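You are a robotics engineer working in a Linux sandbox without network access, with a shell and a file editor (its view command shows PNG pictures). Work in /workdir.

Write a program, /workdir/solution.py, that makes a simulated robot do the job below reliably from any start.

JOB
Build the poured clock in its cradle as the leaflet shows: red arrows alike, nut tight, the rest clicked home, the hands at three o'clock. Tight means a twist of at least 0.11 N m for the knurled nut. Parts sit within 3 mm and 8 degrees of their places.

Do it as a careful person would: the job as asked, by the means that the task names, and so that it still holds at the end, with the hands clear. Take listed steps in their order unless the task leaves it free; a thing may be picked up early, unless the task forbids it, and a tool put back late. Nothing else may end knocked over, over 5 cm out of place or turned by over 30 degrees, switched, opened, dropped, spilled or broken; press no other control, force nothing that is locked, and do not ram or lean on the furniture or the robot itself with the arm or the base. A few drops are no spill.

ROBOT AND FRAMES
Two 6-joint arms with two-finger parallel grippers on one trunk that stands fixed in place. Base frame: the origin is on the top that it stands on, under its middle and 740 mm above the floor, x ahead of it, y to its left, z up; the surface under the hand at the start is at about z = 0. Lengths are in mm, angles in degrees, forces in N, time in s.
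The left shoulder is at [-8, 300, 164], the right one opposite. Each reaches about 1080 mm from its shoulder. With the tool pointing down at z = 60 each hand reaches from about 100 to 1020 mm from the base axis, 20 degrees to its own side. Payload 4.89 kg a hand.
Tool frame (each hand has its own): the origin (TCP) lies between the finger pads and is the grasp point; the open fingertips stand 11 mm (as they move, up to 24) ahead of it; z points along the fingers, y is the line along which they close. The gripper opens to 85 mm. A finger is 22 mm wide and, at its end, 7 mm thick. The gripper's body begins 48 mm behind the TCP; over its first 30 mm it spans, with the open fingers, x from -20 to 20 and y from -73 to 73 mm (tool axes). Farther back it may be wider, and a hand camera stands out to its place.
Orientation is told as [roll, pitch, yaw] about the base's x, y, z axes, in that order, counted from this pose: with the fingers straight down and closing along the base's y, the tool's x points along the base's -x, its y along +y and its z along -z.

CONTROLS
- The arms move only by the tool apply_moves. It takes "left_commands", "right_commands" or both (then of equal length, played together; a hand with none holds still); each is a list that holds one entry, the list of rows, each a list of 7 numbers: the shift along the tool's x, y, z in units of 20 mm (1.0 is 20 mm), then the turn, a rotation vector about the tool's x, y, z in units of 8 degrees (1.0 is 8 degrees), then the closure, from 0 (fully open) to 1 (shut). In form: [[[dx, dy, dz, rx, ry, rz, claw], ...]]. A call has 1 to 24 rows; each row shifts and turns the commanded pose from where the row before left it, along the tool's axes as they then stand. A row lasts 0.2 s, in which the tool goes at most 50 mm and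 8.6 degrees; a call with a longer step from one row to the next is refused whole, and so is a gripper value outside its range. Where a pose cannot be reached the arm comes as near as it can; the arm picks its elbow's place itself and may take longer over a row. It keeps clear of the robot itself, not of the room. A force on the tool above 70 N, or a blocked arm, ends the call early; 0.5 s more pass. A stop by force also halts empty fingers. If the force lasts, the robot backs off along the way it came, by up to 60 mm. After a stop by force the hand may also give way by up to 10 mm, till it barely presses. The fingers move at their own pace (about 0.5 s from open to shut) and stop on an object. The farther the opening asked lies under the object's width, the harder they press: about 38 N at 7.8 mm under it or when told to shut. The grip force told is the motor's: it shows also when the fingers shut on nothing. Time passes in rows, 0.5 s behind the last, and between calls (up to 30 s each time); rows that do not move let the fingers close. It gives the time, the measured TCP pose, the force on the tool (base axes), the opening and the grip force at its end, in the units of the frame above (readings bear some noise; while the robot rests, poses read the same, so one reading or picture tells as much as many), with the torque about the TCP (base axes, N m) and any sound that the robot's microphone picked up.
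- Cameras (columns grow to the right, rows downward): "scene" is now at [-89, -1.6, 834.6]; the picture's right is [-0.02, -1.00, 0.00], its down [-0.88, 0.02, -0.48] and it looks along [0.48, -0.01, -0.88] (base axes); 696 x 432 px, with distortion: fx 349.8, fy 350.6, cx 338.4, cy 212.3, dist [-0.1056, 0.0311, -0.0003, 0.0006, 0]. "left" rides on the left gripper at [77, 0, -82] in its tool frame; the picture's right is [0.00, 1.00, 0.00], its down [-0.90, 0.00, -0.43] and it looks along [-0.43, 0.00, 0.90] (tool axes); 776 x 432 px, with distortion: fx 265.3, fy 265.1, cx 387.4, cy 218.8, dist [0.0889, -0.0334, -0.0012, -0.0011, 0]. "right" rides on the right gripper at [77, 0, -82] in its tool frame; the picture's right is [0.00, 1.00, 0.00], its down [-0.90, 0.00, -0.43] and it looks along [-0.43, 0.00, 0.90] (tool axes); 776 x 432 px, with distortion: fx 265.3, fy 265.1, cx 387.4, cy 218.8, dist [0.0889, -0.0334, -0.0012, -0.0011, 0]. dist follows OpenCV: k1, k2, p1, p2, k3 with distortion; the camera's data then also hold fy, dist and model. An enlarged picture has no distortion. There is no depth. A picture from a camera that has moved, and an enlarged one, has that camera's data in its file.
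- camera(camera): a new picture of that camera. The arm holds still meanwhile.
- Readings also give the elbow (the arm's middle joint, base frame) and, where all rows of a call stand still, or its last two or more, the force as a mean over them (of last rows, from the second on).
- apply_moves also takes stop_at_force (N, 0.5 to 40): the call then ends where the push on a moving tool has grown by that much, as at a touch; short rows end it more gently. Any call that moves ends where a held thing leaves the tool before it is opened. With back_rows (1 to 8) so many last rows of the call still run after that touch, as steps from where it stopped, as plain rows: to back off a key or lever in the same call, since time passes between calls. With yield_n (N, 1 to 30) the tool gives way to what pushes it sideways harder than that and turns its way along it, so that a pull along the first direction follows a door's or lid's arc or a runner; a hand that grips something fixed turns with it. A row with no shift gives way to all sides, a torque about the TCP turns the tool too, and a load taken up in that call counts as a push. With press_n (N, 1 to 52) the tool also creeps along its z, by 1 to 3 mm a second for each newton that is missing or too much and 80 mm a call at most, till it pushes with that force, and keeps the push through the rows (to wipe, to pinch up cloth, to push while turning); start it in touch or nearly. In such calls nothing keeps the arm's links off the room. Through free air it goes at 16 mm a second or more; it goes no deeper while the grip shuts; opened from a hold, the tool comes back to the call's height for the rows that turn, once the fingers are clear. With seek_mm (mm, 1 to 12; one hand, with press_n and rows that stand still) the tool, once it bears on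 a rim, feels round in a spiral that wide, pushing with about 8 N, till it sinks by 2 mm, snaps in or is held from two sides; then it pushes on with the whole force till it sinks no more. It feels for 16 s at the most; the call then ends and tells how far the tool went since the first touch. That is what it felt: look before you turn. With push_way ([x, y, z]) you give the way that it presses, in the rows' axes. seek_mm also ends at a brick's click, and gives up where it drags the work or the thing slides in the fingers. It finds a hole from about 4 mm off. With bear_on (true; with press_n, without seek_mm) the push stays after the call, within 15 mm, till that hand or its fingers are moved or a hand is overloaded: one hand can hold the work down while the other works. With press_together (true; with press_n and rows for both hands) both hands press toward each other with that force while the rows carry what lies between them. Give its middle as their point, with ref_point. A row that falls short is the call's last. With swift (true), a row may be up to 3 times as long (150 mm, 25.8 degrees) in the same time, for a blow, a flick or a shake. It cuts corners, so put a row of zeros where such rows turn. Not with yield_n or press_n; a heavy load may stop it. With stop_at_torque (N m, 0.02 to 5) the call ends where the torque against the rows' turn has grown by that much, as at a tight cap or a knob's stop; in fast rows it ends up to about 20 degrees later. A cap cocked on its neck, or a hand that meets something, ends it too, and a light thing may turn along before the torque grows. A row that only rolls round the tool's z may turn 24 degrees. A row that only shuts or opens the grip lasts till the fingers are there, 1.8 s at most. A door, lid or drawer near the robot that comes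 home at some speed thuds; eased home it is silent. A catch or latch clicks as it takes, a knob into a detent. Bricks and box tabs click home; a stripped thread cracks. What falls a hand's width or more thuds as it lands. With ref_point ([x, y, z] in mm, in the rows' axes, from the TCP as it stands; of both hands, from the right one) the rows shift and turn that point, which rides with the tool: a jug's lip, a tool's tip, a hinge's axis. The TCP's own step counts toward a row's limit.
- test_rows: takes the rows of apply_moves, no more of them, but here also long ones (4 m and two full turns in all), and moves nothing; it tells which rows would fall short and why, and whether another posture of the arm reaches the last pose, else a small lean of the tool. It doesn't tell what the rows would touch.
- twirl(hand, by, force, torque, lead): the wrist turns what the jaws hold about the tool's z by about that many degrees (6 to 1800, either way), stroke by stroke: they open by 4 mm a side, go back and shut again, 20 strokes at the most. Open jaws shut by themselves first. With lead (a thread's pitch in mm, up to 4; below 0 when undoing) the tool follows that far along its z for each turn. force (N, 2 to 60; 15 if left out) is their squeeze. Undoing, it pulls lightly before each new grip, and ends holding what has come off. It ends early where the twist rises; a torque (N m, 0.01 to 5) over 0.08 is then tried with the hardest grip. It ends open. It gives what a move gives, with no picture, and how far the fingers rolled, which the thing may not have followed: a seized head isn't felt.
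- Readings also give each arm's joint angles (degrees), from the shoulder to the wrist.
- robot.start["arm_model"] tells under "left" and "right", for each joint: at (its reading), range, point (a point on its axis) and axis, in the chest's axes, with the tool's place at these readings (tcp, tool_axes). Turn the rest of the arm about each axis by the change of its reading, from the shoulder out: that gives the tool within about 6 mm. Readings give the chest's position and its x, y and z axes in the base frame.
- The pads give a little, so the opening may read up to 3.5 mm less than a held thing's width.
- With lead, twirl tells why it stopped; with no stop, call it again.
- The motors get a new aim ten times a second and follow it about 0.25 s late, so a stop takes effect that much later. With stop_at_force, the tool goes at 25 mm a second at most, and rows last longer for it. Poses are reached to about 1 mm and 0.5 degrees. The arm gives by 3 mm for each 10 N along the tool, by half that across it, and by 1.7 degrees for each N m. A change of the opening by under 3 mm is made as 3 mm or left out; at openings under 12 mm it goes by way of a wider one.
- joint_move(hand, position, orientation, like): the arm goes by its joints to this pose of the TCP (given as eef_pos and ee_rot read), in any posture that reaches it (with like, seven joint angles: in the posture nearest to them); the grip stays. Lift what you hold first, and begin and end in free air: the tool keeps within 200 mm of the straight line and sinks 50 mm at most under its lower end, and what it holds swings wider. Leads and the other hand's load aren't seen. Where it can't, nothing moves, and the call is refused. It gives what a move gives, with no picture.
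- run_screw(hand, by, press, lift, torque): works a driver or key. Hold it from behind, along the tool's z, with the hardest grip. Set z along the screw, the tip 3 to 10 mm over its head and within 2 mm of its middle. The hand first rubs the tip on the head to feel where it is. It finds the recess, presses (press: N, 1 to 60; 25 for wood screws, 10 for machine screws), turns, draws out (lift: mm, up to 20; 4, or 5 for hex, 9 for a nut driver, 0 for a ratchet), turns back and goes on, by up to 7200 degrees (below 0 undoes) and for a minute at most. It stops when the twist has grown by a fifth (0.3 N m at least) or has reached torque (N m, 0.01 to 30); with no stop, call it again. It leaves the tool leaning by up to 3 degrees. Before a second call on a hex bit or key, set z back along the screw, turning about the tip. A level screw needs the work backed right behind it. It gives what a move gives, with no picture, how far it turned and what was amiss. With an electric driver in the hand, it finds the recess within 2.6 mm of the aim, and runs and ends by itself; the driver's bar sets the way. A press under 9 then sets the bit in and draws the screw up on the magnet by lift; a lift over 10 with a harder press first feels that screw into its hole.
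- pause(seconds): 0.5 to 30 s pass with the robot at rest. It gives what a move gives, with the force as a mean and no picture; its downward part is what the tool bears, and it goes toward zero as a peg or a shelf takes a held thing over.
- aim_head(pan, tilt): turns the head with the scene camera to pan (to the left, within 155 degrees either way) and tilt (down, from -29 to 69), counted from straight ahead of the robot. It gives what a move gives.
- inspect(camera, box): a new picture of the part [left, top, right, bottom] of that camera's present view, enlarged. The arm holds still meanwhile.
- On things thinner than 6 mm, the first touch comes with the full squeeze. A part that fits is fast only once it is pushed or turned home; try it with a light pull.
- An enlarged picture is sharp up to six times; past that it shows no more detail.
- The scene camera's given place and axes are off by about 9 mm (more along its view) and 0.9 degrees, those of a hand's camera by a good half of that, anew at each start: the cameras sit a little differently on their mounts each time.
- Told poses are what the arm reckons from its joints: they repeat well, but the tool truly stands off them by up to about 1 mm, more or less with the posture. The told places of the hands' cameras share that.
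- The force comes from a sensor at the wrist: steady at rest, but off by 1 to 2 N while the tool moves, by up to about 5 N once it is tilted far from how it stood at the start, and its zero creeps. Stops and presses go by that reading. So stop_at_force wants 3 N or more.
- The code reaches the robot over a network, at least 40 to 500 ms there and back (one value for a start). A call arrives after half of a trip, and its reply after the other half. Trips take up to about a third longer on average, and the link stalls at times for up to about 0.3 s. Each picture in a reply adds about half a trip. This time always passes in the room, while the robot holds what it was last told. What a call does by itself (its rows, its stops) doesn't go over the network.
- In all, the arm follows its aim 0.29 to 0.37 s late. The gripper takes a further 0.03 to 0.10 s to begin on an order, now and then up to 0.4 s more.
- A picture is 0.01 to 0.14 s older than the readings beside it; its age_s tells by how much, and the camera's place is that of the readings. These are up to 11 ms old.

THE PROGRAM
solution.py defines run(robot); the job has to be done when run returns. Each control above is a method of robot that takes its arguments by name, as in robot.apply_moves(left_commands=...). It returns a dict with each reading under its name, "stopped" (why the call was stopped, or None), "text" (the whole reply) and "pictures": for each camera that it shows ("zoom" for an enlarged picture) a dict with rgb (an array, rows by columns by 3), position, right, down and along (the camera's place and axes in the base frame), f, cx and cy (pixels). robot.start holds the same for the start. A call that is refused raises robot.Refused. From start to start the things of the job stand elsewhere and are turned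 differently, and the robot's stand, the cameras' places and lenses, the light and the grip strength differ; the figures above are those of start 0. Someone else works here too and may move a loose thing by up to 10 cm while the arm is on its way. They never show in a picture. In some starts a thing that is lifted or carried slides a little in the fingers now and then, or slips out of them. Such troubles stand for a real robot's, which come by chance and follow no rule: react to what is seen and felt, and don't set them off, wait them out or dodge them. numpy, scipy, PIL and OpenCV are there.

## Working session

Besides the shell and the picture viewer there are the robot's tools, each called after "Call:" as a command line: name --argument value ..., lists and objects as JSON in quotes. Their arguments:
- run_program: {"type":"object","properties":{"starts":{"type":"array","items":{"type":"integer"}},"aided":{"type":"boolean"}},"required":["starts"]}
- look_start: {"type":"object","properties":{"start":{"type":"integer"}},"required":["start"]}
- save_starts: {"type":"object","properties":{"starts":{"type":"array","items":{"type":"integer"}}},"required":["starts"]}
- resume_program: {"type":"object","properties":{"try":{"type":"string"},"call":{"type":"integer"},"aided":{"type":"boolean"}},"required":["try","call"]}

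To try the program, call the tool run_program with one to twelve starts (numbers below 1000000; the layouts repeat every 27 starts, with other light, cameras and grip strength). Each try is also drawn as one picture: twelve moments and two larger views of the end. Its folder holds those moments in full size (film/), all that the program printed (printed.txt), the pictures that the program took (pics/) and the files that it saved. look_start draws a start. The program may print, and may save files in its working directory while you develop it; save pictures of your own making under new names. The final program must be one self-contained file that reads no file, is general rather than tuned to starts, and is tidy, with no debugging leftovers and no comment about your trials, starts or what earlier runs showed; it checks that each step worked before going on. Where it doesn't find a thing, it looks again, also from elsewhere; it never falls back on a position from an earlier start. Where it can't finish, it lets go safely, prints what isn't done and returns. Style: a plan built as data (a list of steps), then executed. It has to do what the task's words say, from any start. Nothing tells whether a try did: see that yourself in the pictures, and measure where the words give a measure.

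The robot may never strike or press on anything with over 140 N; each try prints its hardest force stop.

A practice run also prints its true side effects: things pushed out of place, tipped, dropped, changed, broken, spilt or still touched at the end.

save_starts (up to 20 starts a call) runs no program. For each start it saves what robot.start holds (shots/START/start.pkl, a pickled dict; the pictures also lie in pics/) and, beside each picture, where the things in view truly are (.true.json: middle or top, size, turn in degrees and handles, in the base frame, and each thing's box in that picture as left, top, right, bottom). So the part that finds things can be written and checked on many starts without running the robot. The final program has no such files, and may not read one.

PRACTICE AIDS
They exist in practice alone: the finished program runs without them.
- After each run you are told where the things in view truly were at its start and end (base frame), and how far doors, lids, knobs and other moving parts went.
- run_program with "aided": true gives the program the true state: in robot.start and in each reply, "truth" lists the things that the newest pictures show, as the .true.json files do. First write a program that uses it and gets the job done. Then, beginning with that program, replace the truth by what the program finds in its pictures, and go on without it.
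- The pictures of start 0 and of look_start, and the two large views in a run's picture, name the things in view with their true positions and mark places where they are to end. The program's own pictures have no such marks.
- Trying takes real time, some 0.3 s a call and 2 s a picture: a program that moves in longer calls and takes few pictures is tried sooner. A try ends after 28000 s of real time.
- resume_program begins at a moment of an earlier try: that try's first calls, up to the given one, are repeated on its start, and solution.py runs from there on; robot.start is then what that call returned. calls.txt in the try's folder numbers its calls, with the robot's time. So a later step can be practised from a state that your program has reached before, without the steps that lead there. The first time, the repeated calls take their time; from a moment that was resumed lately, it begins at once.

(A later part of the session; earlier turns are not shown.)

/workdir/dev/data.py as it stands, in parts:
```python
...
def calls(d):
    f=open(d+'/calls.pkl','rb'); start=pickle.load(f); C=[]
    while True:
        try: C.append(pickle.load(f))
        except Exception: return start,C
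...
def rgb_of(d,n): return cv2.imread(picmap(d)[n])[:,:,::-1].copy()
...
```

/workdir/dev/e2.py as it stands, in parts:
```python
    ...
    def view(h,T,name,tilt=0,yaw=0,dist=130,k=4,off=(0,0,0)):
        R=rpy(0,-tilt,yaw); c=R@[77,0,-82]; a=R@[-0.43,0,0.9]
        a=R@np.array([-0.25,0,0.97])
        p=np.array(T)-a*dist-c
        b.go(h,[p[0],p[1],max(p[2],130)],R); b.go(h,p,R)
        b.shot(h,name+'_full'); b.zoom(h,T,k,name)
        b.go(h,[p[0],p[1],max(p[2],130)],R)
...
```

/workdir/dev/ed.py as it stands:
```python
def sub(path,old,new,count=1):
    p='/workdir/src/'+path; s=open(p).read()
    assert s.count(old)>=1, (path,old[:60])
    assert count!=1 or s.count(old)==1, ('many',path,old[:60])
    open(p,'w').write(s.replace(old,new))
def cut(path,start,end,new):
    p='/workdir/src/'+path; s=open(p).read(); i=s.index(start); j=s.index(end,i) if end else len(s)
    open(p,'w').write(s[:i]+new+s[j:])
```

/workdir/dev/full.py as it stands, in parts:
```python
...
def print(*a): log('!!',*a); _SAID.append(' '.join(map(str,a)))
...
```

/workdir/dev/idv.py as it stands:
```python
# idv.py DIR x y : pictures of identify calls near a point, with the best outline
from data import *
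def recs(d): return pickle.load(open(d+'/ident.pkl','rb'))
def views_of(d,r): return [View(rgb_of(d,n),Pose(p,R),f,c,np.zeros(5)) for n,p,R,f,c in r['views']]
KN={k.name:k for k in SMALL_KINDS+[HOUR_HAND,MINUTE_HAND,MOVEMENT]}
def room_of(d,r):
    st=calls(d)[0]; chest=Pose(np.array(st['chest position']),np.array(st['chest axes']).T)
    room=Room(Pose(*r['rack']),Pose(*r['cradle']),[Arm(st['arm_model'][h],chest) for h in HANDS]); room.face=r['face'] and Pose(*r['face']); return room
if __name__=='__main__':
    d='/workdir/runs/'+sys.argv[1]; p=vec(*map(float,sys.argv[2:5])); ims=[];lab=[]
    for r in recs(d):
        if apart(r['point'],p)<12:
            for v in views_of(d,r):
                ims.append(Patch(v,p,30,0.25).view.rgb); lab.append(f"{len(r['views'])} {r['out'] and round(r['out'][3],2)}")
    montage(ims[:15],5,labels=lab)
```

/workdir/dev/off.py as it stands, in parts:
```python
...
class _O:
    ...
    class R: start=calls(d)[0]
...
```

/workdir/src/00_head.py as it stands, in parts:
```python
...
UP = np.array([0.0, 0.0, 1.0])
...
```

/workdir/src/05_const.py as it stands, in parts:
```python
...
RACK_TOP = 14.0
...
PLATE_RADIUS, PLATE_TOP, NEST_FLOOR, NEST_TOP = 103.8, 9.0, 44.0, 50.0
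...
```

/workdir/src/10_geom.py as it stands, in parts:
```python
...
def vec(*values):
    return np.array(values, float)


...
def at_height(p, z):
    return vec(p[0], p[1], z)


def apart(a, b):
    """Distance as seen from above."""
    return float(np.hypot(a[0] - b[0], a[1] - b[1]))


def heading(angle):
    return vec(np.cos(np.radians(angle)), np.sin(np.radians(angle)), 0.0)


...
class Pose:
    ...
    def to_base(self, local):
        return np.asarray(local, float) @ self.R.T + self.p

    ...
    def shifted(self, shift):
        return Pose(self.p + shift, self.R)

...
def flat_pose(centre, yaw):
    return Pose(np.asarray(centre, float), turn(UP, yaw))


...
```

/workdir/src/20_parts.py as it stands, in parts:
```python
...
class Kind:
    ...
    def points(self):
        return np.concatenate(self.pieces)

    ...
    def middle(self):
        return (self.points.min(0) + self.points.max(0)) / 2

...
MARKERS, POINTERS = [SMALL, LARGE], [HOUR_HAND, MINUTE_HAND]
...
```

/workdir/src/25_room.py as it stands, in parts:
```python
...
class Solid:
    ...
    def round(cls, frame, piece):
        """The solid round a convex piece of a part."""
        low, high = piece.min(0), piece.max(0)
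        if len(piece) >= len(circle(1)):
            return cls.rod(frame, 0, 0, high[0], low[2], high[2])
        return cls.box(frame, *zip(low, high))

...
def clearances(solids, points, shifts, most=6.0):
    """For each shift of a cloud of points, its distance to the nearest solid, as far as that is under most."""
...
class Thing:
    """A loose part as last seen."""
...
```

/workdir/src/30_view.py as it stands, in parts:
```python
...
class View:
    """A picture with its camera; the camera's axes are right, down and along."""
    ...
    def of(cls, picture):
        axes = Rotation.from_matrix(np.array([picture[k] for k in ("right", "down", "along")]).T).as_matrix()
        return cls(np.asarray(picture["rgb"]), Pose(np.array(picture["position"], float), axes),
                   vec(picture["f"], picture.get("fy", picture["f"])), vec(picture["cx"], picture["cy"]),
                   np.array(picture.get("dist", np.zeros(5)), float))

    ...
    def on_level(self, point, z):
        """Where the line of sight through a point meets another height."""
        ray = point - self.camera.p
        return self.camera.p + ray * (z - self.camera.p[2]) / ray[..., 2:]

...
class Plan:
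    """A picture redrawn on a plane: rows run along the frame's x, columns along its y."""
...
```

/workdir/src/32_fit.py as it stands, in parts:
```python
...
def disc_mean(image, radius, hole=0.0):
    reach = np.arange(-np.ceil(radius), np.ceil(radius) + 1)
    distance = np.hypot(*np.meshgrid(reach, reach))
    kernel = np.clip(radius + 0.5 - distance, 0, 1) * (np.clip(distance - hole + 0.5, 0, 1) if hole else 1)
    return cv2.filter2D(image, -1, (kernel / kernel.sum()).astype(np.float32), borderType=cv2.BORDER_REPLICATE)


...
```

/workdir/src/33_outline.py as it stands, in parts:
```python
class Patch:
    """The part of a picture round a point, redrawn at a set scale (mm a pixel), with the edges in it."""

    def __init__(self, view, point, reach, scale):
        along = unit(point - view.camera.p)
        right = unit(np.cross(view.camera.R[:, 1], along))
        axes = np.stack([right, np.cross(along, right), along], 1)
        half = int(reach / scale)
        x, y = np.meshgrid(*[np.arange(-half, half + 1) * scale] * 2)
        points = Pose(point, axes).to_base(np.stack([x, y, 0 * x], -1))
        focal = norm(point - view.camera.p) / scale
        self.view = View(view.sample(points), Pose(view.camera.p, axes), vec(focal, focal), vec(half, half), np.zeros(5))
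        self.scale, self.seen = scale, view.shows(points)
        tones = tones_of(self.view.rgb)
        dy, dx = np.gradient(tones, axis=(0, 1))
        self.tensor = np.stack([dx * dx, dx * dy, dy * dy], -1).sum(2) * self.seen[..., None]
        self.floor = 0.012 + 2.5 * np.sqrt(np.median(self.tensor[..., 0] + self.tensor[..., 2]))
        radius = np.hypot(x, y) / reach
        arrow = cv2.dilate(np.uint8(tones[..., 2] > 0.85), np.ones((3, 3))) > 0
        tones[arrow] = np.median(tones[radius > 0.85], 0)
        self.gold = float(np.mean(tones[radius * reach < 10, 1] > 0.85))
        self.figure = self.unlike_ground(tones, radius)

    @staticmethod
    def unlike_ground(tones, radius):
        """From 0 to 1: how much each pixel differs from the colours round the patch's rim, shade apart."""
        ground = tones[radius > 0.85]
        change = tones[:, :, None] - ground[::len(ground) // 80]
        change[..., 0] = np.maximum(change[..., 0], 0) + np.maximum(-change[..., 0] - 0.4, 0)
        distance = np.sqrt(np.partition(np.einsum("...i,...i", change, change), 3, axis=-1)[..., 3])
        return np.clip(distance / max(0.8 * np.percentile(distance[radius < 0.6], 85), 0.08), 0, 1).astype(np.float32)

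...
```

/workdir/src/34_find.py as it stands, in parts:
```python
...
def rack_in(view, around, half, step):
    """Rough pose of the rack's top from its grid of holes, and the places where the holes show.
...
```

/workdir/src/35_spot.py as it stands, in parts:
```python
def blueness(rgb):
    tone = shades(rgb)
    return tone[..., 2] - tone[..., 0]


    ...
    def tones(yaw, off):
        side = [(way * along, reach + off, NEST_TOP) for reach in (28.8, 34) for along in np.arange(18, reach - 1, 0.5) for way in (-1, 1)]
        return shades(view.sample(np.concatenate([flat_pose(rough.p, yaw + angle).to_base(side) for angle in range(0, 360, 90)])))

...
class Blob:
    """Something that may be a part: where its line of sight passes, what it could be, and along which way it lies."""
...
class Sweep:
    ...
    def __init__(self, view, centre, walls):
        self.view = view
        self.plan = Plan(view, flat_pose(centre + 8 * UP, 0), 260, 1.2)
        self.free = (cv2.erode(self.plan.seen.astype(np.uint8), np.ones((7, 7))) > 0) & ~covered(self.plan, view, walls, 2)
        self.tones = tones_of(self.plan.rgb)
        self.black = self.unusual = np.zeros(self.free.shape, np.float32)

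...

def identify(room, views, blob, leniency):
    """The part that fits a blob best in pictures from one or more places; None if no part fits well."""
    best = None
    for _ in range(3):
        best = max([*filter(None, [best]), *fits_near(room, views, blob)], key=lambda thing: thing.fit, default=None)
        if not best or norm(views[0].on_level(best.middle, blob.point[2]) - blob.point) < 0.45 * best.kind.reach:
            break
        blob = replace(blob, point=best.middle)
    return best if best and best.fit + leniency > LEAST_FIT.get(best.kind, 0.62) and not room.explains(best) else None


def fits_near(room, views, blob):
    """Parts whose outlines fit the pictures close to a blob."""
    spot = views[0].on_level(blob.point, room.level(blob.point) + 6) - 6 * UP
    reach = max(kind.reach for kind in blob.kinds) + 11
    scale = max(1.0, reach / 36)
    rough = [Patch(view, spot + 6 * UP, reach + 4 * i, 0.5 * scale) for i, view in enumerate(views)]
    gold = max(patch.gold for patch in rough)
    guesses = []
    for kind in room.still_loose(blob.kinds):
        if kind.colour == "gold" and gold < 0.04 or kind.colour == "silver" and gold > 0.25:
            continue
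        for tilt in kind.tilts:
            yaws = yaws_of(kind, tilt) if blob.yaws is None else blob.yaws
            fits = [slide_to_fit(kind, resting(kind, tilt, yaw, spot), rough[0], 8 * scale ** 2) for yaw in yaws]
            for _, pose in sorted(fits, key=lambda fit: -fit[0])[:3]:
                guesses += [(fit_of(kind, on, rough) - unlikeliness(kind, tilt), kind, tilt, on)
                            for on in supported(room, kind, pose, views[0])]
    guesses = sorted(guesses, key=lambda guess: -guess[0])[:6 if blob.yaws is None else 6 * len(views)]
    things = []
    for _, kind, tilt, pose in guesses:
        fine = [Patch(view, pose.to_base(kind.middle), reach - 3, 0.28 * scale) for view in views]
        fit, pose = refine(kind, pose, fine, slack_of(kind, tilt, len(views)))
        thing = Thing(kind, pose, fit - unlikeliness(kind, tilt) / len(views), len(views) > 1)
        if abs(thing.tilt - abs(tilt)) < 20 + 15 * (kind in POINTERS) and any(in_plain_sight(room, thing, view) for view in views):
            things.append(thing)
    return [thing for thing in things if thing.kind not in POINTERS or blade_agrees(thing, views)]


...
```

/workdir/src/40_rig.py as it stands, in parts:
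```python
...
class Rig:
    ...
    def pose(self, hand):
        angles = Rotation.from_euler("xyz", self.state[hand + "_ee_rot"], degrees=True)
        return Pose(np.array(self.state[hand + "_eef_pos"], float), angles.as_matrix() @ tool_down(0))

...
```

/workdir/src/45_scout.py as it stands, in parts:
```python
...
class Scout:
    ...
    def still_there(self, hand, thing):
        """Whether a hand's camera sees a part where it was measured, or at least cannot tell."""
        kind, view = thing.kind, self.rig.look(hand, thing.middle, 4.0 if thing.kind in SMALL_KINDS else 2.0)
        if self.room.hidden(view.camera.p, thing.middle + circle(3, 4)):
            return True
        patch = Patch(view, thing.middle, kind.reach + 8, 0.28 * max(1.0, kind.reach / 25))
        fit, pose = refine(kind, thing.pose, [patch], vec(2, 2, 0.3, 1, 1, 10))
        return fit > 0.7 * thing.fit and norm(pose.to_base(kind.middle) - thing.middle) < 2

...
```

```bash
cd /workdir && cat src/50_plan.py
```

```text
# ---------------------------------------------------------------- planning grips

@dataclass(eq=False)
class Hold:
    """A way for the pads to bear on a part, in the part's frame.

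    They must cover at least so much of a line that runs midway between them. They close across the part's axis
    unless a direction is given. To fit the part or pass it on, they must keep within the free heights.
    """

    width: float
    line: np.ndarray
    least: float
    free: tuple = (-np.inf, np.inf)
    closing: np.ndarray = None
    cost: float = 0.0


def round_hold(width, low, high, least, *free):
    return Hold(width, np.outer((low, high), UP), least, free)


BODY = {SMALL: round_hold(13, 0, 8, 4, 2.0, np.inf), LARGE: round_hold(18, 0, 8, 4, 2.0, np.inf),
        NUT: round_hold(19.6, 0, 8, 4, 0.8, np.inf), WASHER: round_hold(24, -3, 3, 2.2, -7.0, np.inf),
        CAP: round_hold(12, 0, 6, 3.5, 0.8, np.inf), MOVEMENT: round_hold(56, 0, 16, 6, 2.5, np.inf),
        HOUR_HAND: round_hold(16, 0, 6.5, 3.5, 0.8, np.inf), MINUTE_HAND: round_hold(16, 0, 6.5, 3.5, 0.8, np.inf)}
BY_THE_PEG = round_hold(6, -6, 0, 3.5, -np.inf, -1.4)
BY_THE_BUSH = replace(round_hold(7.8, 18, 38, 10, 17.5, np.inf), cost=4)
PITCHES = (0, 12, -12, 24, -24, 36, -36, 48, -48)
STEEP_PITCHES = (*PITCHES, 58, 66)
REST_AXES = np.array([tool_axes(0, pitch) for pitch in range(-42, 67, 6)] + [turn(heading(0), roll) @ tool_down(0) for roll in (-42, 42)])


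def pointer_holds(thing):
    """Holds on the hub of a clock's hand and on the widest part of its blade: by the edges, or by the flats if it lies on edge."""
    x, y, _ = max(thing.kind.pieces[1], key=lambda corner: corner[1])
    if abs(thing.pose.R[2, 1]) > 0.6:
        return [Hold(width, np.array([(at - 3, 0, width / 2), (at + 3, 0, width / 2)]), 5, closing=UP, cost=at / 20)
                for at, width in ((0, 6.5), (x, 2))]
    return [Hold(16, np.outer((0, 6.5), UP), 2.6), Hold(2 * y, np.array([(x, 0, -1), (x, 0, 3)]), 2.8, cost=3)]


def any_holds(thing):
    """All holds by which a part can be lifted, never mind how it then sits in the fingers."""
    kind = thing.kind
    if kind in POINTERS:
        return pointer_holds(thing)
    holds = [replace(BODY[kind], free=(-np.inf, np.inf))] + [BY_THE_PEG] * (kind in MARKERS) + [BY_THE_BUSH] * (kind is MOVEMENT)
    if abs(thing.tilt - 90) < 15:
        across = unit(np.cross(UP, thing.pose.R[2]))
        for skew in np.radians((15, 30, 45, 60, 75, 90, 105, 120, 135, 150, 165)):
            closing, along = across * np.cos(skew) + UP * np.sin(skew), UP * np.cos(skew) - across * np.sin(skew)
            depths = kind.points @ closing
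            ends = np.array([kind.points[edge].mean(0) for edge in (depths < depths.min() + 0.3, depths > depths.max() - 0.3)])
            length = np.ptp(ends @ along) + 3
            holds.append(Hold(np.ptp(depths), ends.mean(0) + np.outer((-length / 2, length / 2), along), length - 0.1,
                              closing=closing, cost=1 + 2.5 * abs(np.sin(2 * skew))))
    return holds


@dataclass
class Grip:
    """A tool pose at which to shut the fingers from a gap, and the part's pose in the tool after that."""

    pose: Pose
    held: Pose
    hold: Hold
    gap: float
    near: Pose = None
    away: Pose = None

    @property
    def slant(self):
        """Angle between the fingers and the part's axis."""
        return lean_of(-self.held.R[:, 2])

    def tool_for(self, pose):
        """The tool pose that brings the held part to a pose."""
        return holding(self.held.p, pose.p, pose.R @ self.held.R.T)


def head_grip(kind):
    """The grip in which a hand takes a marker squarely by its head."""
    hold = BODY[kind]
    return Grip(None, Pose((tip_ahead(hold.width) + hold.free[0] + 0.5) * UP, tool_down(0).T), hold, hold.width + 11)


def grip_yaws(thing, hold):
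    if hold.closing is not None:
        return bearing(thing.pose.R @ hold.closing) + vec(-90, 90)
    if thing.kind in POINTERS:
        return thing.pose.yaw + vec(0, 180)
    if thing.kind is MOVEMENT and thing.tilt < 25 and hold is not BY_THE_BUSH:
        return thing.pose.yaw + vec(0, 90, 180, 270)
    if min(thing.tilt, 180 - thing.tilt) < 9:
        return np.arange(0, 360, 15)
    return bearing(thing.pose.R[:, 2]) + vec(0, 180)


def grips_with(obstacles, thing, hold, axes, play):
    """Yields the best few grips with these tool axes and so much play on either side of the part, with their costs."""
    part = axes.T @ thing.pose.R
    if hold.closing is None:
        part = Rotation.from_rotvec(np.cross(part[:, 2], unit(part[:, 2] * (1, 0, 1)))).as_matrix() @ part
    tip, centre, line = tip_ahead(hold.width), hold.line.mean(0), part @ (hold.line[1] - hold.line[0])
    overlap = 2.6 if hold.closing is None else 1.6
    places = np.array([(x, 0, tip - depth) for x in range(-14, 15) for depth in np.arange(-1, 13, 0.4)])
    spots = (places[:, None, None] + np.linspace(-0.5, 0.5, 17)[:, None, None] * line
             + np.outer((-overlap, overlap, -3.8, 3.8, -5, 5), unit(np.cross(line, vec(0, 1, 0)))))
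    on_pad = (np.abs(spots[..., 0]) <= PAD / 2) & (spots[..., 2] <= tip)
    corners = np.array([(x, 0, z) for x in (-PAD / 2, PAD / 2) for z in (tip, tip - 30)])
    heights = (corners - places[:, None]) @ part[:, 2] + centre[2]
    good = ((on_pad[..., :2].all(-1).mean(1) * norm(line) >= hold.least)
            & (heights.min(1) >= hold.free[0]) & (heights.max(1) <= hold.free[1]))
    places, cover, gap = places[good], on_pad[good].mean((1, 2)), hold.width + 2 * play
    origins = thing.pose.to_base(centre) - places @ axes.T
    points = finger_skin(round(gap), round(hold.width)) @ axes.T
    for sample in (points[::47], points[::7], points):
        clear = clearances(obstacles, sample + UP, origins, 1.5) > 1.45 if len(places) else []
        places, cover, origins = places[clear], cover[clear], origins[clear]
    if not len(places):
        return
    cost = 10 * (1 - cover) + 0.05 * np.abs(places[:, 0]) + 1.2 * (3.4 - clearances(obstacles, points[::2], origins + 3 * UP, 3.4))
    for low, high in ((-14, -5), (-4, 4), (5, 14)):
        choice = np.flatnonzero((places[:, 0] >= low) & (places[:, 0] <= high))
        if len(choice):
            i = choice[cost[choice].argmin()]
            yield cost[i], Grip(Pose(origins[i], axes), Pose(places[i] - part @ centre, part), hold, gap)


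def awkwardness(kind, axis):
    """For each of the REST_AXES, a cost of putting down a part that has its axis so in the tool.

    A part is of use upright, a marker also on its side, a ring also upside down; for most, on its side is halfway there.
    """
    tilts, leans = (np.degrees(np.arccos(np.clip(REST_AXES[:, 2] @ way, -1, 1))) for way in (axis, -UP))
    attitudes = {0: 0, 90: 0 if kind in MARKERS else 170 if kind in POINTERS else 30, 180: 0 if kind in (NUT, WASHER) else 170}
    costs = [cost + np.interp(np.abs(tilts - tilt), (0, 8, 180), (0, 1, 170)) for tilt, cost in attitudes.items()]
    return np.min(costs, axis=0) + leans / 30


def settings(kind, grip):
    """Ways to put a held part down, as cost, the tool's axes and its height; the best first."""
    ups = REST_AXES[:, 2].T
    lowest = (grip.held.to_base(kind.points) @ ups).min(0)
    drops = np.maximum(lowest - (finger_skin(round(grip.gap), round(grip.hold.width)) @ ups).min(0) + 0.6, 0)
    costs = awkwardness(kind, grip.held.R[:, 2]) + 0.4 * drops
    return sorted(zip(costs, REST_AXES, drops - lowest), key=lambda setting: setting[0])


class Agenda:
    """A search that does the cheapest piece of work first; a piece may note further work, or a result."""

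    def __init__(self):
        self.queue, self.order = [], counter()

    def note(self, cost, work, *arguments):
        heapq.heappush(self.queue, (cost, next(self.order), work, arguments))

    def results(self):
        while self.queue:
            cost, _, work, arguments = heapq.heappop(self.queue)
            if work:
                work(cost, *arguments)
            else:
                yield arguments


class Planner:
    """Chooses hands, grips and places that the arms can reach and the room allows."""

    def __init__(self, rig, room):
        self.rig, self.room = rig, room
        self.failed = []
        self.pushed_from = []

    def round(self, thing, reach):
        return [solid for solid in self.room.obstacles(thing) if solid.distance(thing.middle) < thing.kind.reach + reach]

    def eludes(self, thing):
        """Whether the fingers have missed a part more than once where it lies."""
        return sum(apart(pose.p, thing.middle) < 25 for pose in self.failed) > 1

    def allows(self, hand, pose, gap, but=None, rise=0.0):
        """Whether a hand can be at a pose, and come down to it from higher up."""
        obstacles = self.room.obstacles(but)
        if not all(self.rig.reaches(hand, pose.shifted(height * UP), obstacles) for height in {0, rise}):
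            return False
        points = pose.to_base(hand_skin(round(gap), 3))
        return swept(obstacles, points) > 0.2 and swept(obstacles, points + 3 * UP, rise * UP) > 0.8

    def lets_in(self, hand, pose, gap, but=None):
        """Whether a hand can come to a pose along its fingers, and leave it that way."""
        return self.allows(hand, pose, gap, but) and self.allows(hand, pose.backed(45), gap, but, rise=70)

    def with_ways(self, hand, thing, grip):
        """The grip with a pose to come in from and one to go out to, or None where there is no such way."""
        if not self.allows(hand, grip.pose, grip.gap, thing):
            return None
        obstacles, back = self.room.obstacles(thing), -grip.pose.R[:, 2]
        points = grip.pose.to_base(hand_skin(round(grip.gap), 3)) + 2 * UP

        def open_to(shift):
            return self.allows(hand, grip.pose.shifted(shift), grip.gap, thing, rise=70) and swept(obstacles, points, shift) > 0.8

        back = next(filter(open_to, (45 * back, 85 * back)), None)
        if back is None:
            return None
        load = thing.pose.to_base(thing.kind.points) + 2 * UP
        least = min(swept(obstacles, load) - 0.3, 1.0)
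        for out in [25 * UP, back] + [2 * UP + 45 * heading(angle) for angle in range(0, 360, 30)]:
            if min(swept(obstacles, load, out), swept(obstacles, load + out, 90 * UP)) > least and open_to(out):
                return replace(grip, near=grip.pose.shifted(back), away=grip.pose.shifted(out))
        return None

    def picks(self, thing, holds, pitches, bias=lambda axes: 0, drawback=lambda hand, grip: 0):
        """Yields hands with grips that they can make, best first.

        Bias gives a further cost of the tool's axes; drawback gives one of the whole grip, or None to rule it out.
        """
        obstacles, agenda = self.round(thing, 80), Agenda()

        def place(cost, hold, axes, play):
            rough = holding(20 * UP, thing.middle, axes)
            hands = [hand for hand, arm in self.rig.arms.items() if arm.room(rough) > 0 and arm.leeway(rough) > -15]
            for (more, grip), hand in product(grips_with(obstacles, thing, hold, axes, play) if hands else [], hands):
                tried = sum(norm(pose.p - grip.pose.p) < 8 and abs(pose.R[:, 1] @ axes[:, 1]) > 0.9 for pose in self.failed)
                agenda.note(cost + more + 1.5 * tried + apart(thing.middle, self.rig.arms[hand].base) / 400, check, hand, grip)

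        def check(cost, hand, grip):
            if (more := drawback(hand, grip)) is not None:
                agenda.note(cost + more, find_ways, hand, grip)

        def find_ways(cost, hand, grip):
            if grip := self.with_ways(hand, thing, grip):
                agenda.note(cost + 0.05 * max(20 - self.rig.arms[hand].leeway(grip.pose), 0), None, hand, grip)

        for hold in holds:
            for yaw, pitch, play in product(grip_yaws(thing, hold), pitches, (4.5, 3.0)):
                axes = tool_axes(yaw, pitch)
                agenda.note(hold.cost + bias(axes) + 0.08 * abs(pitch) + 0.004 * abs(wrap(yaw)) + 4.5 - play, place, hold, axes, play)
        return agenda.results()

    def gains(self, thing, shifts):
        """For shifts of a part along a line over its floor, how much better it would lie there; 0 past an obstacle."""
        higher = [solid for solid in self.round(thing, 150) if solid.top > thing.foot + 3]
        gaps = clearances(higher, thing.pose.to_base(thing.kind.points), shifts)
        shade = [replace(disc, half=FACE_RADIUS * 2 * UP) for disc in self.room.disc if disc.top > thing.foot + 3]
        space = np.minimum(clearance(higher + shade, thing.middle + shifts) - thing.kind.reach, 30)
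        remote = np.linalg.norm(thing.middle + shifts - self.room.cradle.p * (1, 0, 0), axis=1)
        gain = space - 0.1 * remote - 0.05 * np.linalg.norm(shifts, axis=1)
        return (gain - gain[0]) * (np.minimum.accumulate(gaps) > min(gaps[0] - 0.3, 1.0))

    def behind(self, thing, way):
        """Yields poses, each with a cost, in which shut fingertips stand ready to push a part along a way."""
        points, across = thing.pose.to_base(thing.kind.points), np.cross(UP, way)
        heights = {floor.top + 1 for floor in self.room.floors
                   if thing.foot - 3 < floor.top < points[:, 2].max() - 2.3 and floor.distance(thing.middle) < 45}
        rear = thing.middle + (((points - thing.middle) @ way).min() - 4) * way
        size, leans = min(np.ptp(points[:, 2]), 16), [(0, 0), *product((15, 30, 45, 62), range(0, 360, 45))]
        for (lean, towards), swing in product(leans, (90, -90, 0, 180)):
            axes = turn(heading(bearing(way) + towards + 90), lean) @ tool_down(bearing(way) + swing)
            shut = finger_skin(0, 0) @ axes.T
            tips, more = (shut[shut[:, 2] < shut[:, 2].min() + share * size] for share in (0.55, 1))
            if (more @ way).max() - (tips @ way).max() > 0.6 * size:
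                continue
            front = (tips @ way).max() * way + (tips @ across).mean() * across + tips[:, 2].min() * UP
            for height, aside in product({*heights, thing.middle[2] - 2}, (0, 5, -5, 8.5, -8.5) if swing % 180 else (0, 4, -4)):
                cost = 0.1 * lean + 0.4 * abs(aside) + 0.3 * height
                yield cost, Pose(at_height(rear + aside * across, height) - front, axes)

    def pushes(self, thing):
        """Yields hands, poses of their shut fingertips, and shifts from there that push a part into the open; best first."""
        nearest, obstacles = self.round(thing, 50), self.round(thing, 150)
        lengths, agenda = np.arange(0, 80, 4), Agenda()

        def stroke(cost, start, way, gains):
            points = start.to_base(hand_skin(0, 4)) + UP
            points = points[points[:, 2] < 90]
            meets = swept(thing.solids, points - UP, 30 * way) < -min(3, 0.3 * thing.kind.height)
            if meets and clearance(nearest, points).min() > 1.45:
                free = np.minimum.accumulate(clearances(obstacles, points, np.outer(lengths + 4, way), 2.0)) > 1.45
                if (gains * free).max() > 1:
                    agenda.note(cost + gains.max() - (gains * free).max(), check, start, way * (lengths[(gains * free).argmax()] + 4))

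        def check(cost, start, shift):
            for hand in self.rig.by_nearness(start.p):
                if self.lets_in(hand, start, 0) and self.lets_in(hand, start.shifted(shift), 0, thing):
                    agenda.note(cost, None, hand, start, shift)

        for way in circle(1, 24):
            gains = self.gains(thing, np.outer(lengths, way))
            for cost, start in self.behind(thing, way) if gains.max() > 1 else ():
                tried = sum(norm(pose.p - start.p) < 10 for pose in self.pushed_from)
                agenda.note(cost - gains.max() + 6 * tried, stroke, start, way, gains)
        return agenda.results()

    def placings(self, hand, grip, poses, rise):
        """Yields those of some poses that a hand can bring its part to, each with the lowest tool pose over it."""
        tips = grip.held.to_local(finger_skin(round(grip.gap), round(grip.hold.width)))[:, 2].min()
        tools = [(pose, grip.tool_for(pose).shifted(max(0.6 - tips, 0) * UP)) for pose in poses]
        for pose, tool in sorted(tools, key=lambda pair: abs(lean_and_yaw(pair[1].R)[1]) - 0.3 * apart(pair[0].p, self.rig.arms[hand].base)):
            if self.allows(hand, tool, grip.gap, rise=rise):
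                yield pose, tool

    def meetings(self, giver, giving, taking):
        """Yields poses for both hands to pass a marker on: close by, low and away from the clock, in case it falls."""
        rig, taker, lean = self.rig, OTHER[giver], turn(heading(0), 45 * SIDE[giver])
        axes = max((lean.T @ tool_down(yaw) for yaw in (90, -90)), key=lambda axes: axes @ giving.held.R[:, 2] @ lean @ UP)
        points = np.array(list(product(range(160, 481, 30), range(-330, 331, 30), (55, 90, 140, 200))), float)
        way, from_clock = (np.linalg.norm((points - place)[:, :2], axis=1) for place in (rig.aim[giver].p, self.room.cradle.p))
        over_stand = clearance(self.room.stands, points * (1, 1, 0)) < 15
        cost = way + 2 * points[:, 2] + 2 * np.maximum(190 - from_clock, 0) + 60 * over_stand
        obstacles, skin_points = self.room.obstacles(), hand_skin(40, 12)
        for point in points[np.argsort(cost)]:
            offer, take = holding(giving.held.p, point, axes), holding(taking.held.p, point, lean @ tool_down(0))
            poses = (giver, offer), (taker, take), (taker, take.backed(65)), (giver, offer.backed(50))
            if all(clearance(obstacles, pose.to_base(skin_points)).min() > 15 and rig.reaches(hand, pose, obstacles)
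                   for hand, pose in poses):
                yield offer, take

    def free_spots(self, kind, near):
        """Places on the bare table where a part is easy to take again, the best first."""
        room = self.room
        spots = np.array([room.cradle.to_base(vec(x, y, 0)) for x in range(-240, 121, 20) for y in range(-420, 421, 20)])
        others = [solid for solid in room.obstacles() if solid is not room.table]
        space = np.minimum(*(clearance(others, spots + z * UP) for z in (3, 65))) - kind.reach
        from_bases = np.array([[apart(spot, arm.base) for arm in self.rig.arms.values()] for spot in spots])
        from_cradle = np.linalg.norm(spots - room.cradle.p, axis=1)
        good = (space > 20) & (spots[:, 0] > 150) & (from_cradle > CLOCK_ZONE + 40) & (from_bases.min(1) > 255)
        cost = np.linalg.norm(spots - near, axis=1) / 100 + 0.15 * np.maximum(45 - space, 0) + np.maximum(from_bases.max(1) - 680, 0) / 40
        return spots[good][np.argsort(cost[good])]

    def rests(self, hand, kind, grip):
        """Yields tool poses in which a hand can leave the part that it holds on the table, as usefully as it can."""
        spots = self.free_spots(kind, self.rig.aim[hand].p)[:40:4]
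        for (_, leaning, height), spot, yaw in product(settings(kind, grip)[:5], spots, (0, 60, -60, 120, -120, 180)):
            axes = turn(UP, yaw) @ leaning
            pose = Pose(at_height(spot - axes @ grip.held.to_base(kind.middle), height), axes)
            if self.lets_in(hand, pose, grip.gap):
                yield pose
```

```bash
cd /workdir && cat > tmp/x.py <<'E'
from idv import *
import data
RANK=[3]
def ug(tones, radius):
    ground = tones[radius > 0.85]
    change = tones[:, :, None] - ground[::len(ground) // 80]
    change[..., 0] = np.maximum(change[..., 0], 0) + np.maximum(-change[..., 0] - 0.4, 0)
    k=RANK[0]
    distance = np.sqrt(np.partition(np.einsum("...i,...i", change, change), k, axis=-1)[..., k])
    return np.clip(distance / max(0.8 * np.percentile(distance[radius < 0.6], 85), 0.08), 0, 1).astype(np.float32)
Patch.unlike_ground=staticmethod(ug)
for s in (108,109,113,114,115,118,119):
    d=f'/workdir/runs/044_start{s}'
    r=next(r for r in recs(d) if len(r['views'])==2 and r['out'] and r['out'][0]=='hour hand')
    room=room_of(d,r); V=views_of(d,r); o=[]
    for RANK[0] in (3,14):
        t=identify(room,V,Blob(r['point'],[KN[k] for k in r['kinds']],r['yaws']),0.04)
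        o.append(f'{t.kind.name[:4]} {t.middle.round(1)} t{t.tilt:.1f} f{t.fit:.2f}')
    print(s,*o,sep=' | ')
E
time dev/py ../tmp/x.py
cat > tmp/y.py <<'E'
from data import *
d='/workdir/runs/044_start112'
c=[c for c in calls(d)[1] if c[1]=='inspect'][0]
q=dict(c[3]['pictures']['zoom']); q['rgb']=rgb_of(d,c[0]); view=View.of(q)
rack=rack_in(view, flat_pose(vec(300, -100, RACK_TOP), 0), (220, 380), 1.4)[0]; print(rack.p,rack.yaw)
for s in range(108,120):
  d=f'/workdir/runs/044_start{s}'
  c=[c for c in calls(d)[1] if c[1]=='inspect'][0]
  q=dict(c[3]['pictures']['zoom']); q['rgb']=rgb_of(d,c[0]); view=View.of(q)
  rack=rack_in(view, flat_pose(vec(300, -100, RACK_TOP), 0), (220, 380), 1.4)[0]
  step=3.0;plan = Plan(view, flat_pose(at_height(rack.to_base(vec(30, 230, 0)), PLATE_TOP), 0), 90, step)
  tone = blueness(plan.rgb)
  a,b,c_=disc_mean(tone, 98 / step, 60 / step),disc_mean(tone, 24 / step), disc_mean(tone, 125 / step, 110 / step)
  r=a-np.maximum(b,c_); i=np.unravel_index(r.argmax(),r.shape); print(s,rack.p.round(),round(rack.yaw),plan.points[i].round(),round(r.max(),2),a[i].round(2),b[i].round(2),c_[i].round(2))
E
dev/py ../tmp/y.py
```

```text
108 | hour [ 366.1 -184.1   16.3] t2.5 f0.45 | hour [ 366.  -184.1   16.6] t0.9 f0.74
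109 | hour [410.8 -80.7  15. ] t3.0 f0.53 | hour [410.8 -80.7  15.7] t1.8 f0.73
113 | hour [ 410.8 -229.9   16. ] t2.8 f0.57 | hour [ 410.7 -229.7   16.3] t0.7 f0.80
114 | hour [ 360.  -129.6   17. ] t1.6 f0.51 | hour [ 360.1 -129.5   16.3] t0.7 f0.77
115 | hour [ 410.1 -180.    16.8] t2.9 f0.53 | hour [ 410.1 -179.8   16.1] t0.7 f0.78
118 | hour [ 410.9 -179.8   18.2] t1.3 f0.54 | hour [ 410.4 -179.7   17. ] t3.7 f0.78
119 | hour [410.1 -79.8  17.3] t2.0 f0.57 | hour [409.6 -79.8  16.7] t3.3 f0.79
[ 332.2 -163.    14. ] -2.0
108 [ 268. -246.   14.] 0 [316. -25.   9.] 0.21 0.21 -0.28 0.0
109 [ 322. -113.   14.] 0 [367. 105.   9.] 0.22 0.14 -0.36 -0.08
110 [ 329. -176.   14.] 0 [377.  45.   9.] 0.2 0.2 -0.32 0.0
111 [ 262. -150.   14.] 0 [310.  71.   9.] 0.21 0.2 -0.31 -0.01
112 [ 332. -163.   14.] -2 [382.  60.   9.] 0.15 0.11 -0.34 -0.04
113 [ 317. -244.   14.] -2 [364. -30.   9.] 0.19 0.07 -0.41 -0.12
114 [ 251. -139.   14.] 0 [293.  73.   9.] 0.27 0.17 -0.32 -0.1
115 [ 315. -197.   14.] 0 [354.  18.   9.] 0.22 0.08 -0.37 -0.15
116 [ 311. -113.   14.] 0 [350. 111.   9.] 0.21 0.11 -0.37 -0.1
117 [ 310. -202.   14.] 0 [352.  16.   9.] 0.23 0.05 -0.41 -0.18
118 [ 290. -204.   14.] 0 [341.  17.   9.] 0.21 0.16 -0.27 -0.05
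119 [ 313. -110.   14.] 0 [355. 114.   9.] 0.2 0.1 -0.39 -0.1
real	1m45.407s
user	1m36.301s
sys	0m8.875s
```

```bash
cd /workdir && cat > tmp/e.py <<'E'
from ed import *
sub('33_outline.py','def __init__(self, view, point, reach, scale):','def __init__(self, view, point, reach, scale, kind=None):')
sub('33_outline.py','self.figure = self.unlike_ground(tones, radius)','self.figure = self.unlike_ground(tones, radius, 14 if kind in POINTERS else 3)')
sub('33_outline.py','''    def unlike_ground(tones, radius):
        """From 0 to 1: how much each pixel differs from the colours round the patch's rim, shade apart."""''','''    def unlike_ground(tones, radius, strays):
        """From 0 to 1: how much each pixel differs from 80 colours round the patch's rim, but for shade and some strays."""''')
sub('33_outline.py','change, change), 3, axis=-1)[..., 3])','change, change), strays, axis=-1)[..., strays])')
sub('35_spot.py','reach + 4 * i, 0.5 * scale) for','reach + 4 * i, 0.5 * scale, blob.kinds[0]) for')
sub('35_spot.py','reach - 3, 0.28 * scale) for','reach - 3, 0.28 * scale, kind) for')
sub('45_scout.py','0.28 * max(1.0, kind.reach / 25))','0.28 * max(1.0, kind.reach / 25), kind)')
sub('35_spot.py','''        thing = Thing(kind, pose, fit -''','''        pose = settled(room, kind, pose, views) if kind in POINTERS else pose
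        thing = Thing(kind, pose, fit -''')
sub('35_spot.py','''def identify(room''','''def settled(room, kind, pose, views):
    """The pose of a clock's hand, moved along the line of sight onto a floor that it all but touches."""
    points = pose.to_base(np.concatenate([kind.points, np.outer(range(-16, 46, 3), heading(0)) + 2 * UP * (pose.R[2, 2] < 0)]))
    downwards = np.mean([view.on_level(pose.p, pose.p[2] - 1) for view in views], 0) - pose.p
    shifts = np.outer(np.arange(-3.5, 3.6, 0.2), downwards)
    first = np.argmax(clearances(room.floors, points, shifts) < -0.2)
    return pose.shifted(shifts[first]) if first else pose


def identify(room''')
sub('35_spot.py','''    tone = blueness(plan.rgb)
    response = disc_mean(tone, 98''','''    tone = blueness(plan.rgb)
    tone = np.minimum(tone, np.percentile(tone[plan.seen], 20) + 0.6)
    response = disc_mean(tone, 98''')
E
dev/py ../tmp/e.py
cat > tmp/x.py <<'E'
from idv import *
for s in (108,109,111,113,114,115,118,119):
    d=f'/workdir/runs/044_start{s}'; o=[]
    for nm in ('hour hand','minute hand'):
        r=next((r for r in recs(d) if len(r['views'])==2 and r['out'] and r['out'][0]==nm),None)
        room=room_of(d,r); V=views_of(d,r)
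        t=identify(room,V,Blob(r['point'],[KN[k] for k in r['kinds']],r['yaws']),0.04)
        o.append(f'{t.kind.name[:4]} {t.middle.round(1)} hubz{t.pose.p[2]:.1f} t{t.tilt:.1f} f{t.fit:.2f}')
    print(s,*o,sep=' | ')
E
dev/py ../tmp/x.py
cat > tmp/y.py <<'E'
from off import *
def resp(view,around,half,step=3.0):
  plan = Plan(view, around, half, step)
  tone = blueness(plan.rgb); tone = np.minimum(tone, np.percentile(tone[plan.seen], 20) + 0.6)
  a,b,c_=disc_mean(tone, 98 / step, 60 / step),disc_mean(tone, 24 / step), disc_mean(tone, 125 / step, 110 / step)
  r=a-np.maximum(b,c_); i=np.unravel_index(r.argmax(),r.shape); return plan.points[i][:2].round(),round(float(r.max()),2)
for s in range(108,120):
  d=f'/workdir/runs/044_start{s}'
  c=[c for c in calls(d)[1] if c[1]=='inspect'][0]
  q=dict(c[3]['pictures']['zoom']); q['rgb']=rgb_of(d,c[0]); view=View.of(q)
  rack=rack_in(view, flat_pose(vec(300, -100, RACK_TOP), 0), (220, 380), 1.4)[0]
  ar=flat_pose(at_height(rack.to_base(vec(30, 230, 0)), PLATE_TOP), 0)
  print(s,resp(view,ar,90),resp(view,ar,170),resp(view,ar,220))
E
dev/py ../tmp/y.py; grep -n -A22 "^class Plan" src/30_view.py
```

```text
108 | hour [ 366.2 -183.7   15.3] hubz12.2 t0.9 f0.74 | minu [ 410.5 -189.8   15.3] hubz12.1 t2.1 f0.78
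109 | hour [410.8 -80.7  15.4] hubz12.2 t1.8 f0.73 | minu [461.2 -93.2  15.3] hubz12.2 t3.8 f0.76
111 | hour [ 364.2 -134.    15. ] hubz11.7 t0.2 f0.78 | minu [ 401.2 -162.9   15.2] hubz7.1 t10.7 f0.82
113 | hour [ 410.8 -229.9   15. ] hubz11.7 t0.7 f0.80 | minu [ 454.7 -245.5   15.2] hubz12.2 t1.0 f0.81
114 | hour [ 360.3 -129.4   15.2] hubz12.0 t0.7 f0.77 | minu [ 410.6 -139.3   14.5] hubz11.7 t1.3 f0.82
115 | hour [ 410.3 -179.8   15.2] hubz12.2 t0.7 f0.78 | minu [ 460.5 -189.6   14.4] hubz11.7 t1.4 f0.81
118 | hour [ 410.2 -179.6   15.9] hubz13.0 t3.7 f0.78 | minu [ 460.3 -189.7   14.6] hubz11.7 t0.8 f0.81
119 | hour [409.3 -79.6  15.6] hubz12.6 t3.3 f0.79 | minu [460.1 -89.7  14.9] hubz11.8 t1.4 f0.80
108 (array([316., -25.]), 0.21) (array([313., -25.]), 0.43) (array([313., -25.]), 0.43)
109 (array([367., 105.]), 0.22) (array([367., 108.]), 0.44) (array([367., 108.]), 0.44)
110 (array([377.,  45.]), 0.2) (array([374.,  45.]), 0.45) (array([374.,  45.]), 0.45)
111 (array([310.,  71.]), 0.21) (array([307.,  71.]), 0.44) (array([307.,  71.]), 0.44)
112 (array([382.,  60.]), 0.15) (array([379.,  63.]), 0.39) (array([379.,  63.]), 0.39)
113 (array([364., -30.]), 0.19) (array([364., -27.]), 0.43) (array([364., -27.]), 0.43)
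114 (array([293.,  73.]), 0.27) (array([293.,  76.]), 0.44) (array([293.,  76.]), 0.44)
115 (array([354.,  18.]), 0.22) (array([357.,  18.]), 0.41) (array([357.,  18.]), 0.41)
116 (array([350., 111.]), 0.21) (array([350., 105.]), 0.41) (array([350., 105.]), 0.41)
117 (array([352.,  16.]), 0.23) (array([352.,  19.]), 0.42) (array([352.,  19.]), 0.42)
118 (array([341.,  17.]), 0.21) (array([335.,  20.]), 0.4) (array([335.,  20.]), 0.4)
119 (array([355., 114.]), 0.2) (array([355., 114.]), 0.43) (array([355., 114.]), 0.43)
48:class Plan:
49-    """A picture redrawn on a plane: rows run along the frame's x, columns along its y."""
50-
51-    def __init__(self, view, frame, half, step):
52-        self.frame, self.step = frame, step
53-        self.half = np.round(np.broadcast_to(half, 2) / step).astype(int)
54-        rows, cols = np.mgrid[:2 * self.half[0] + 1, :2 * self.half[1] + 1]
55-        self.points = self.point(rows, cols)
56-        self.seen = view.shows(self.points)
57-        self.rgb = view.sample(self.points).astype(np.float32)
58-
59-    def point(self, row, col):
60-        x, y = (row - self.half[0]) * self.step, (col - self.half[1]) * self.step
61-        return self.frame.to_base(np.stack([x, y, np.zeros_like(x)], -1))
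62-
63-    def pixel(self, points):
64-        return self.frame.to_local(points)[..., :2] / self.step + self.half
65-
66-
```

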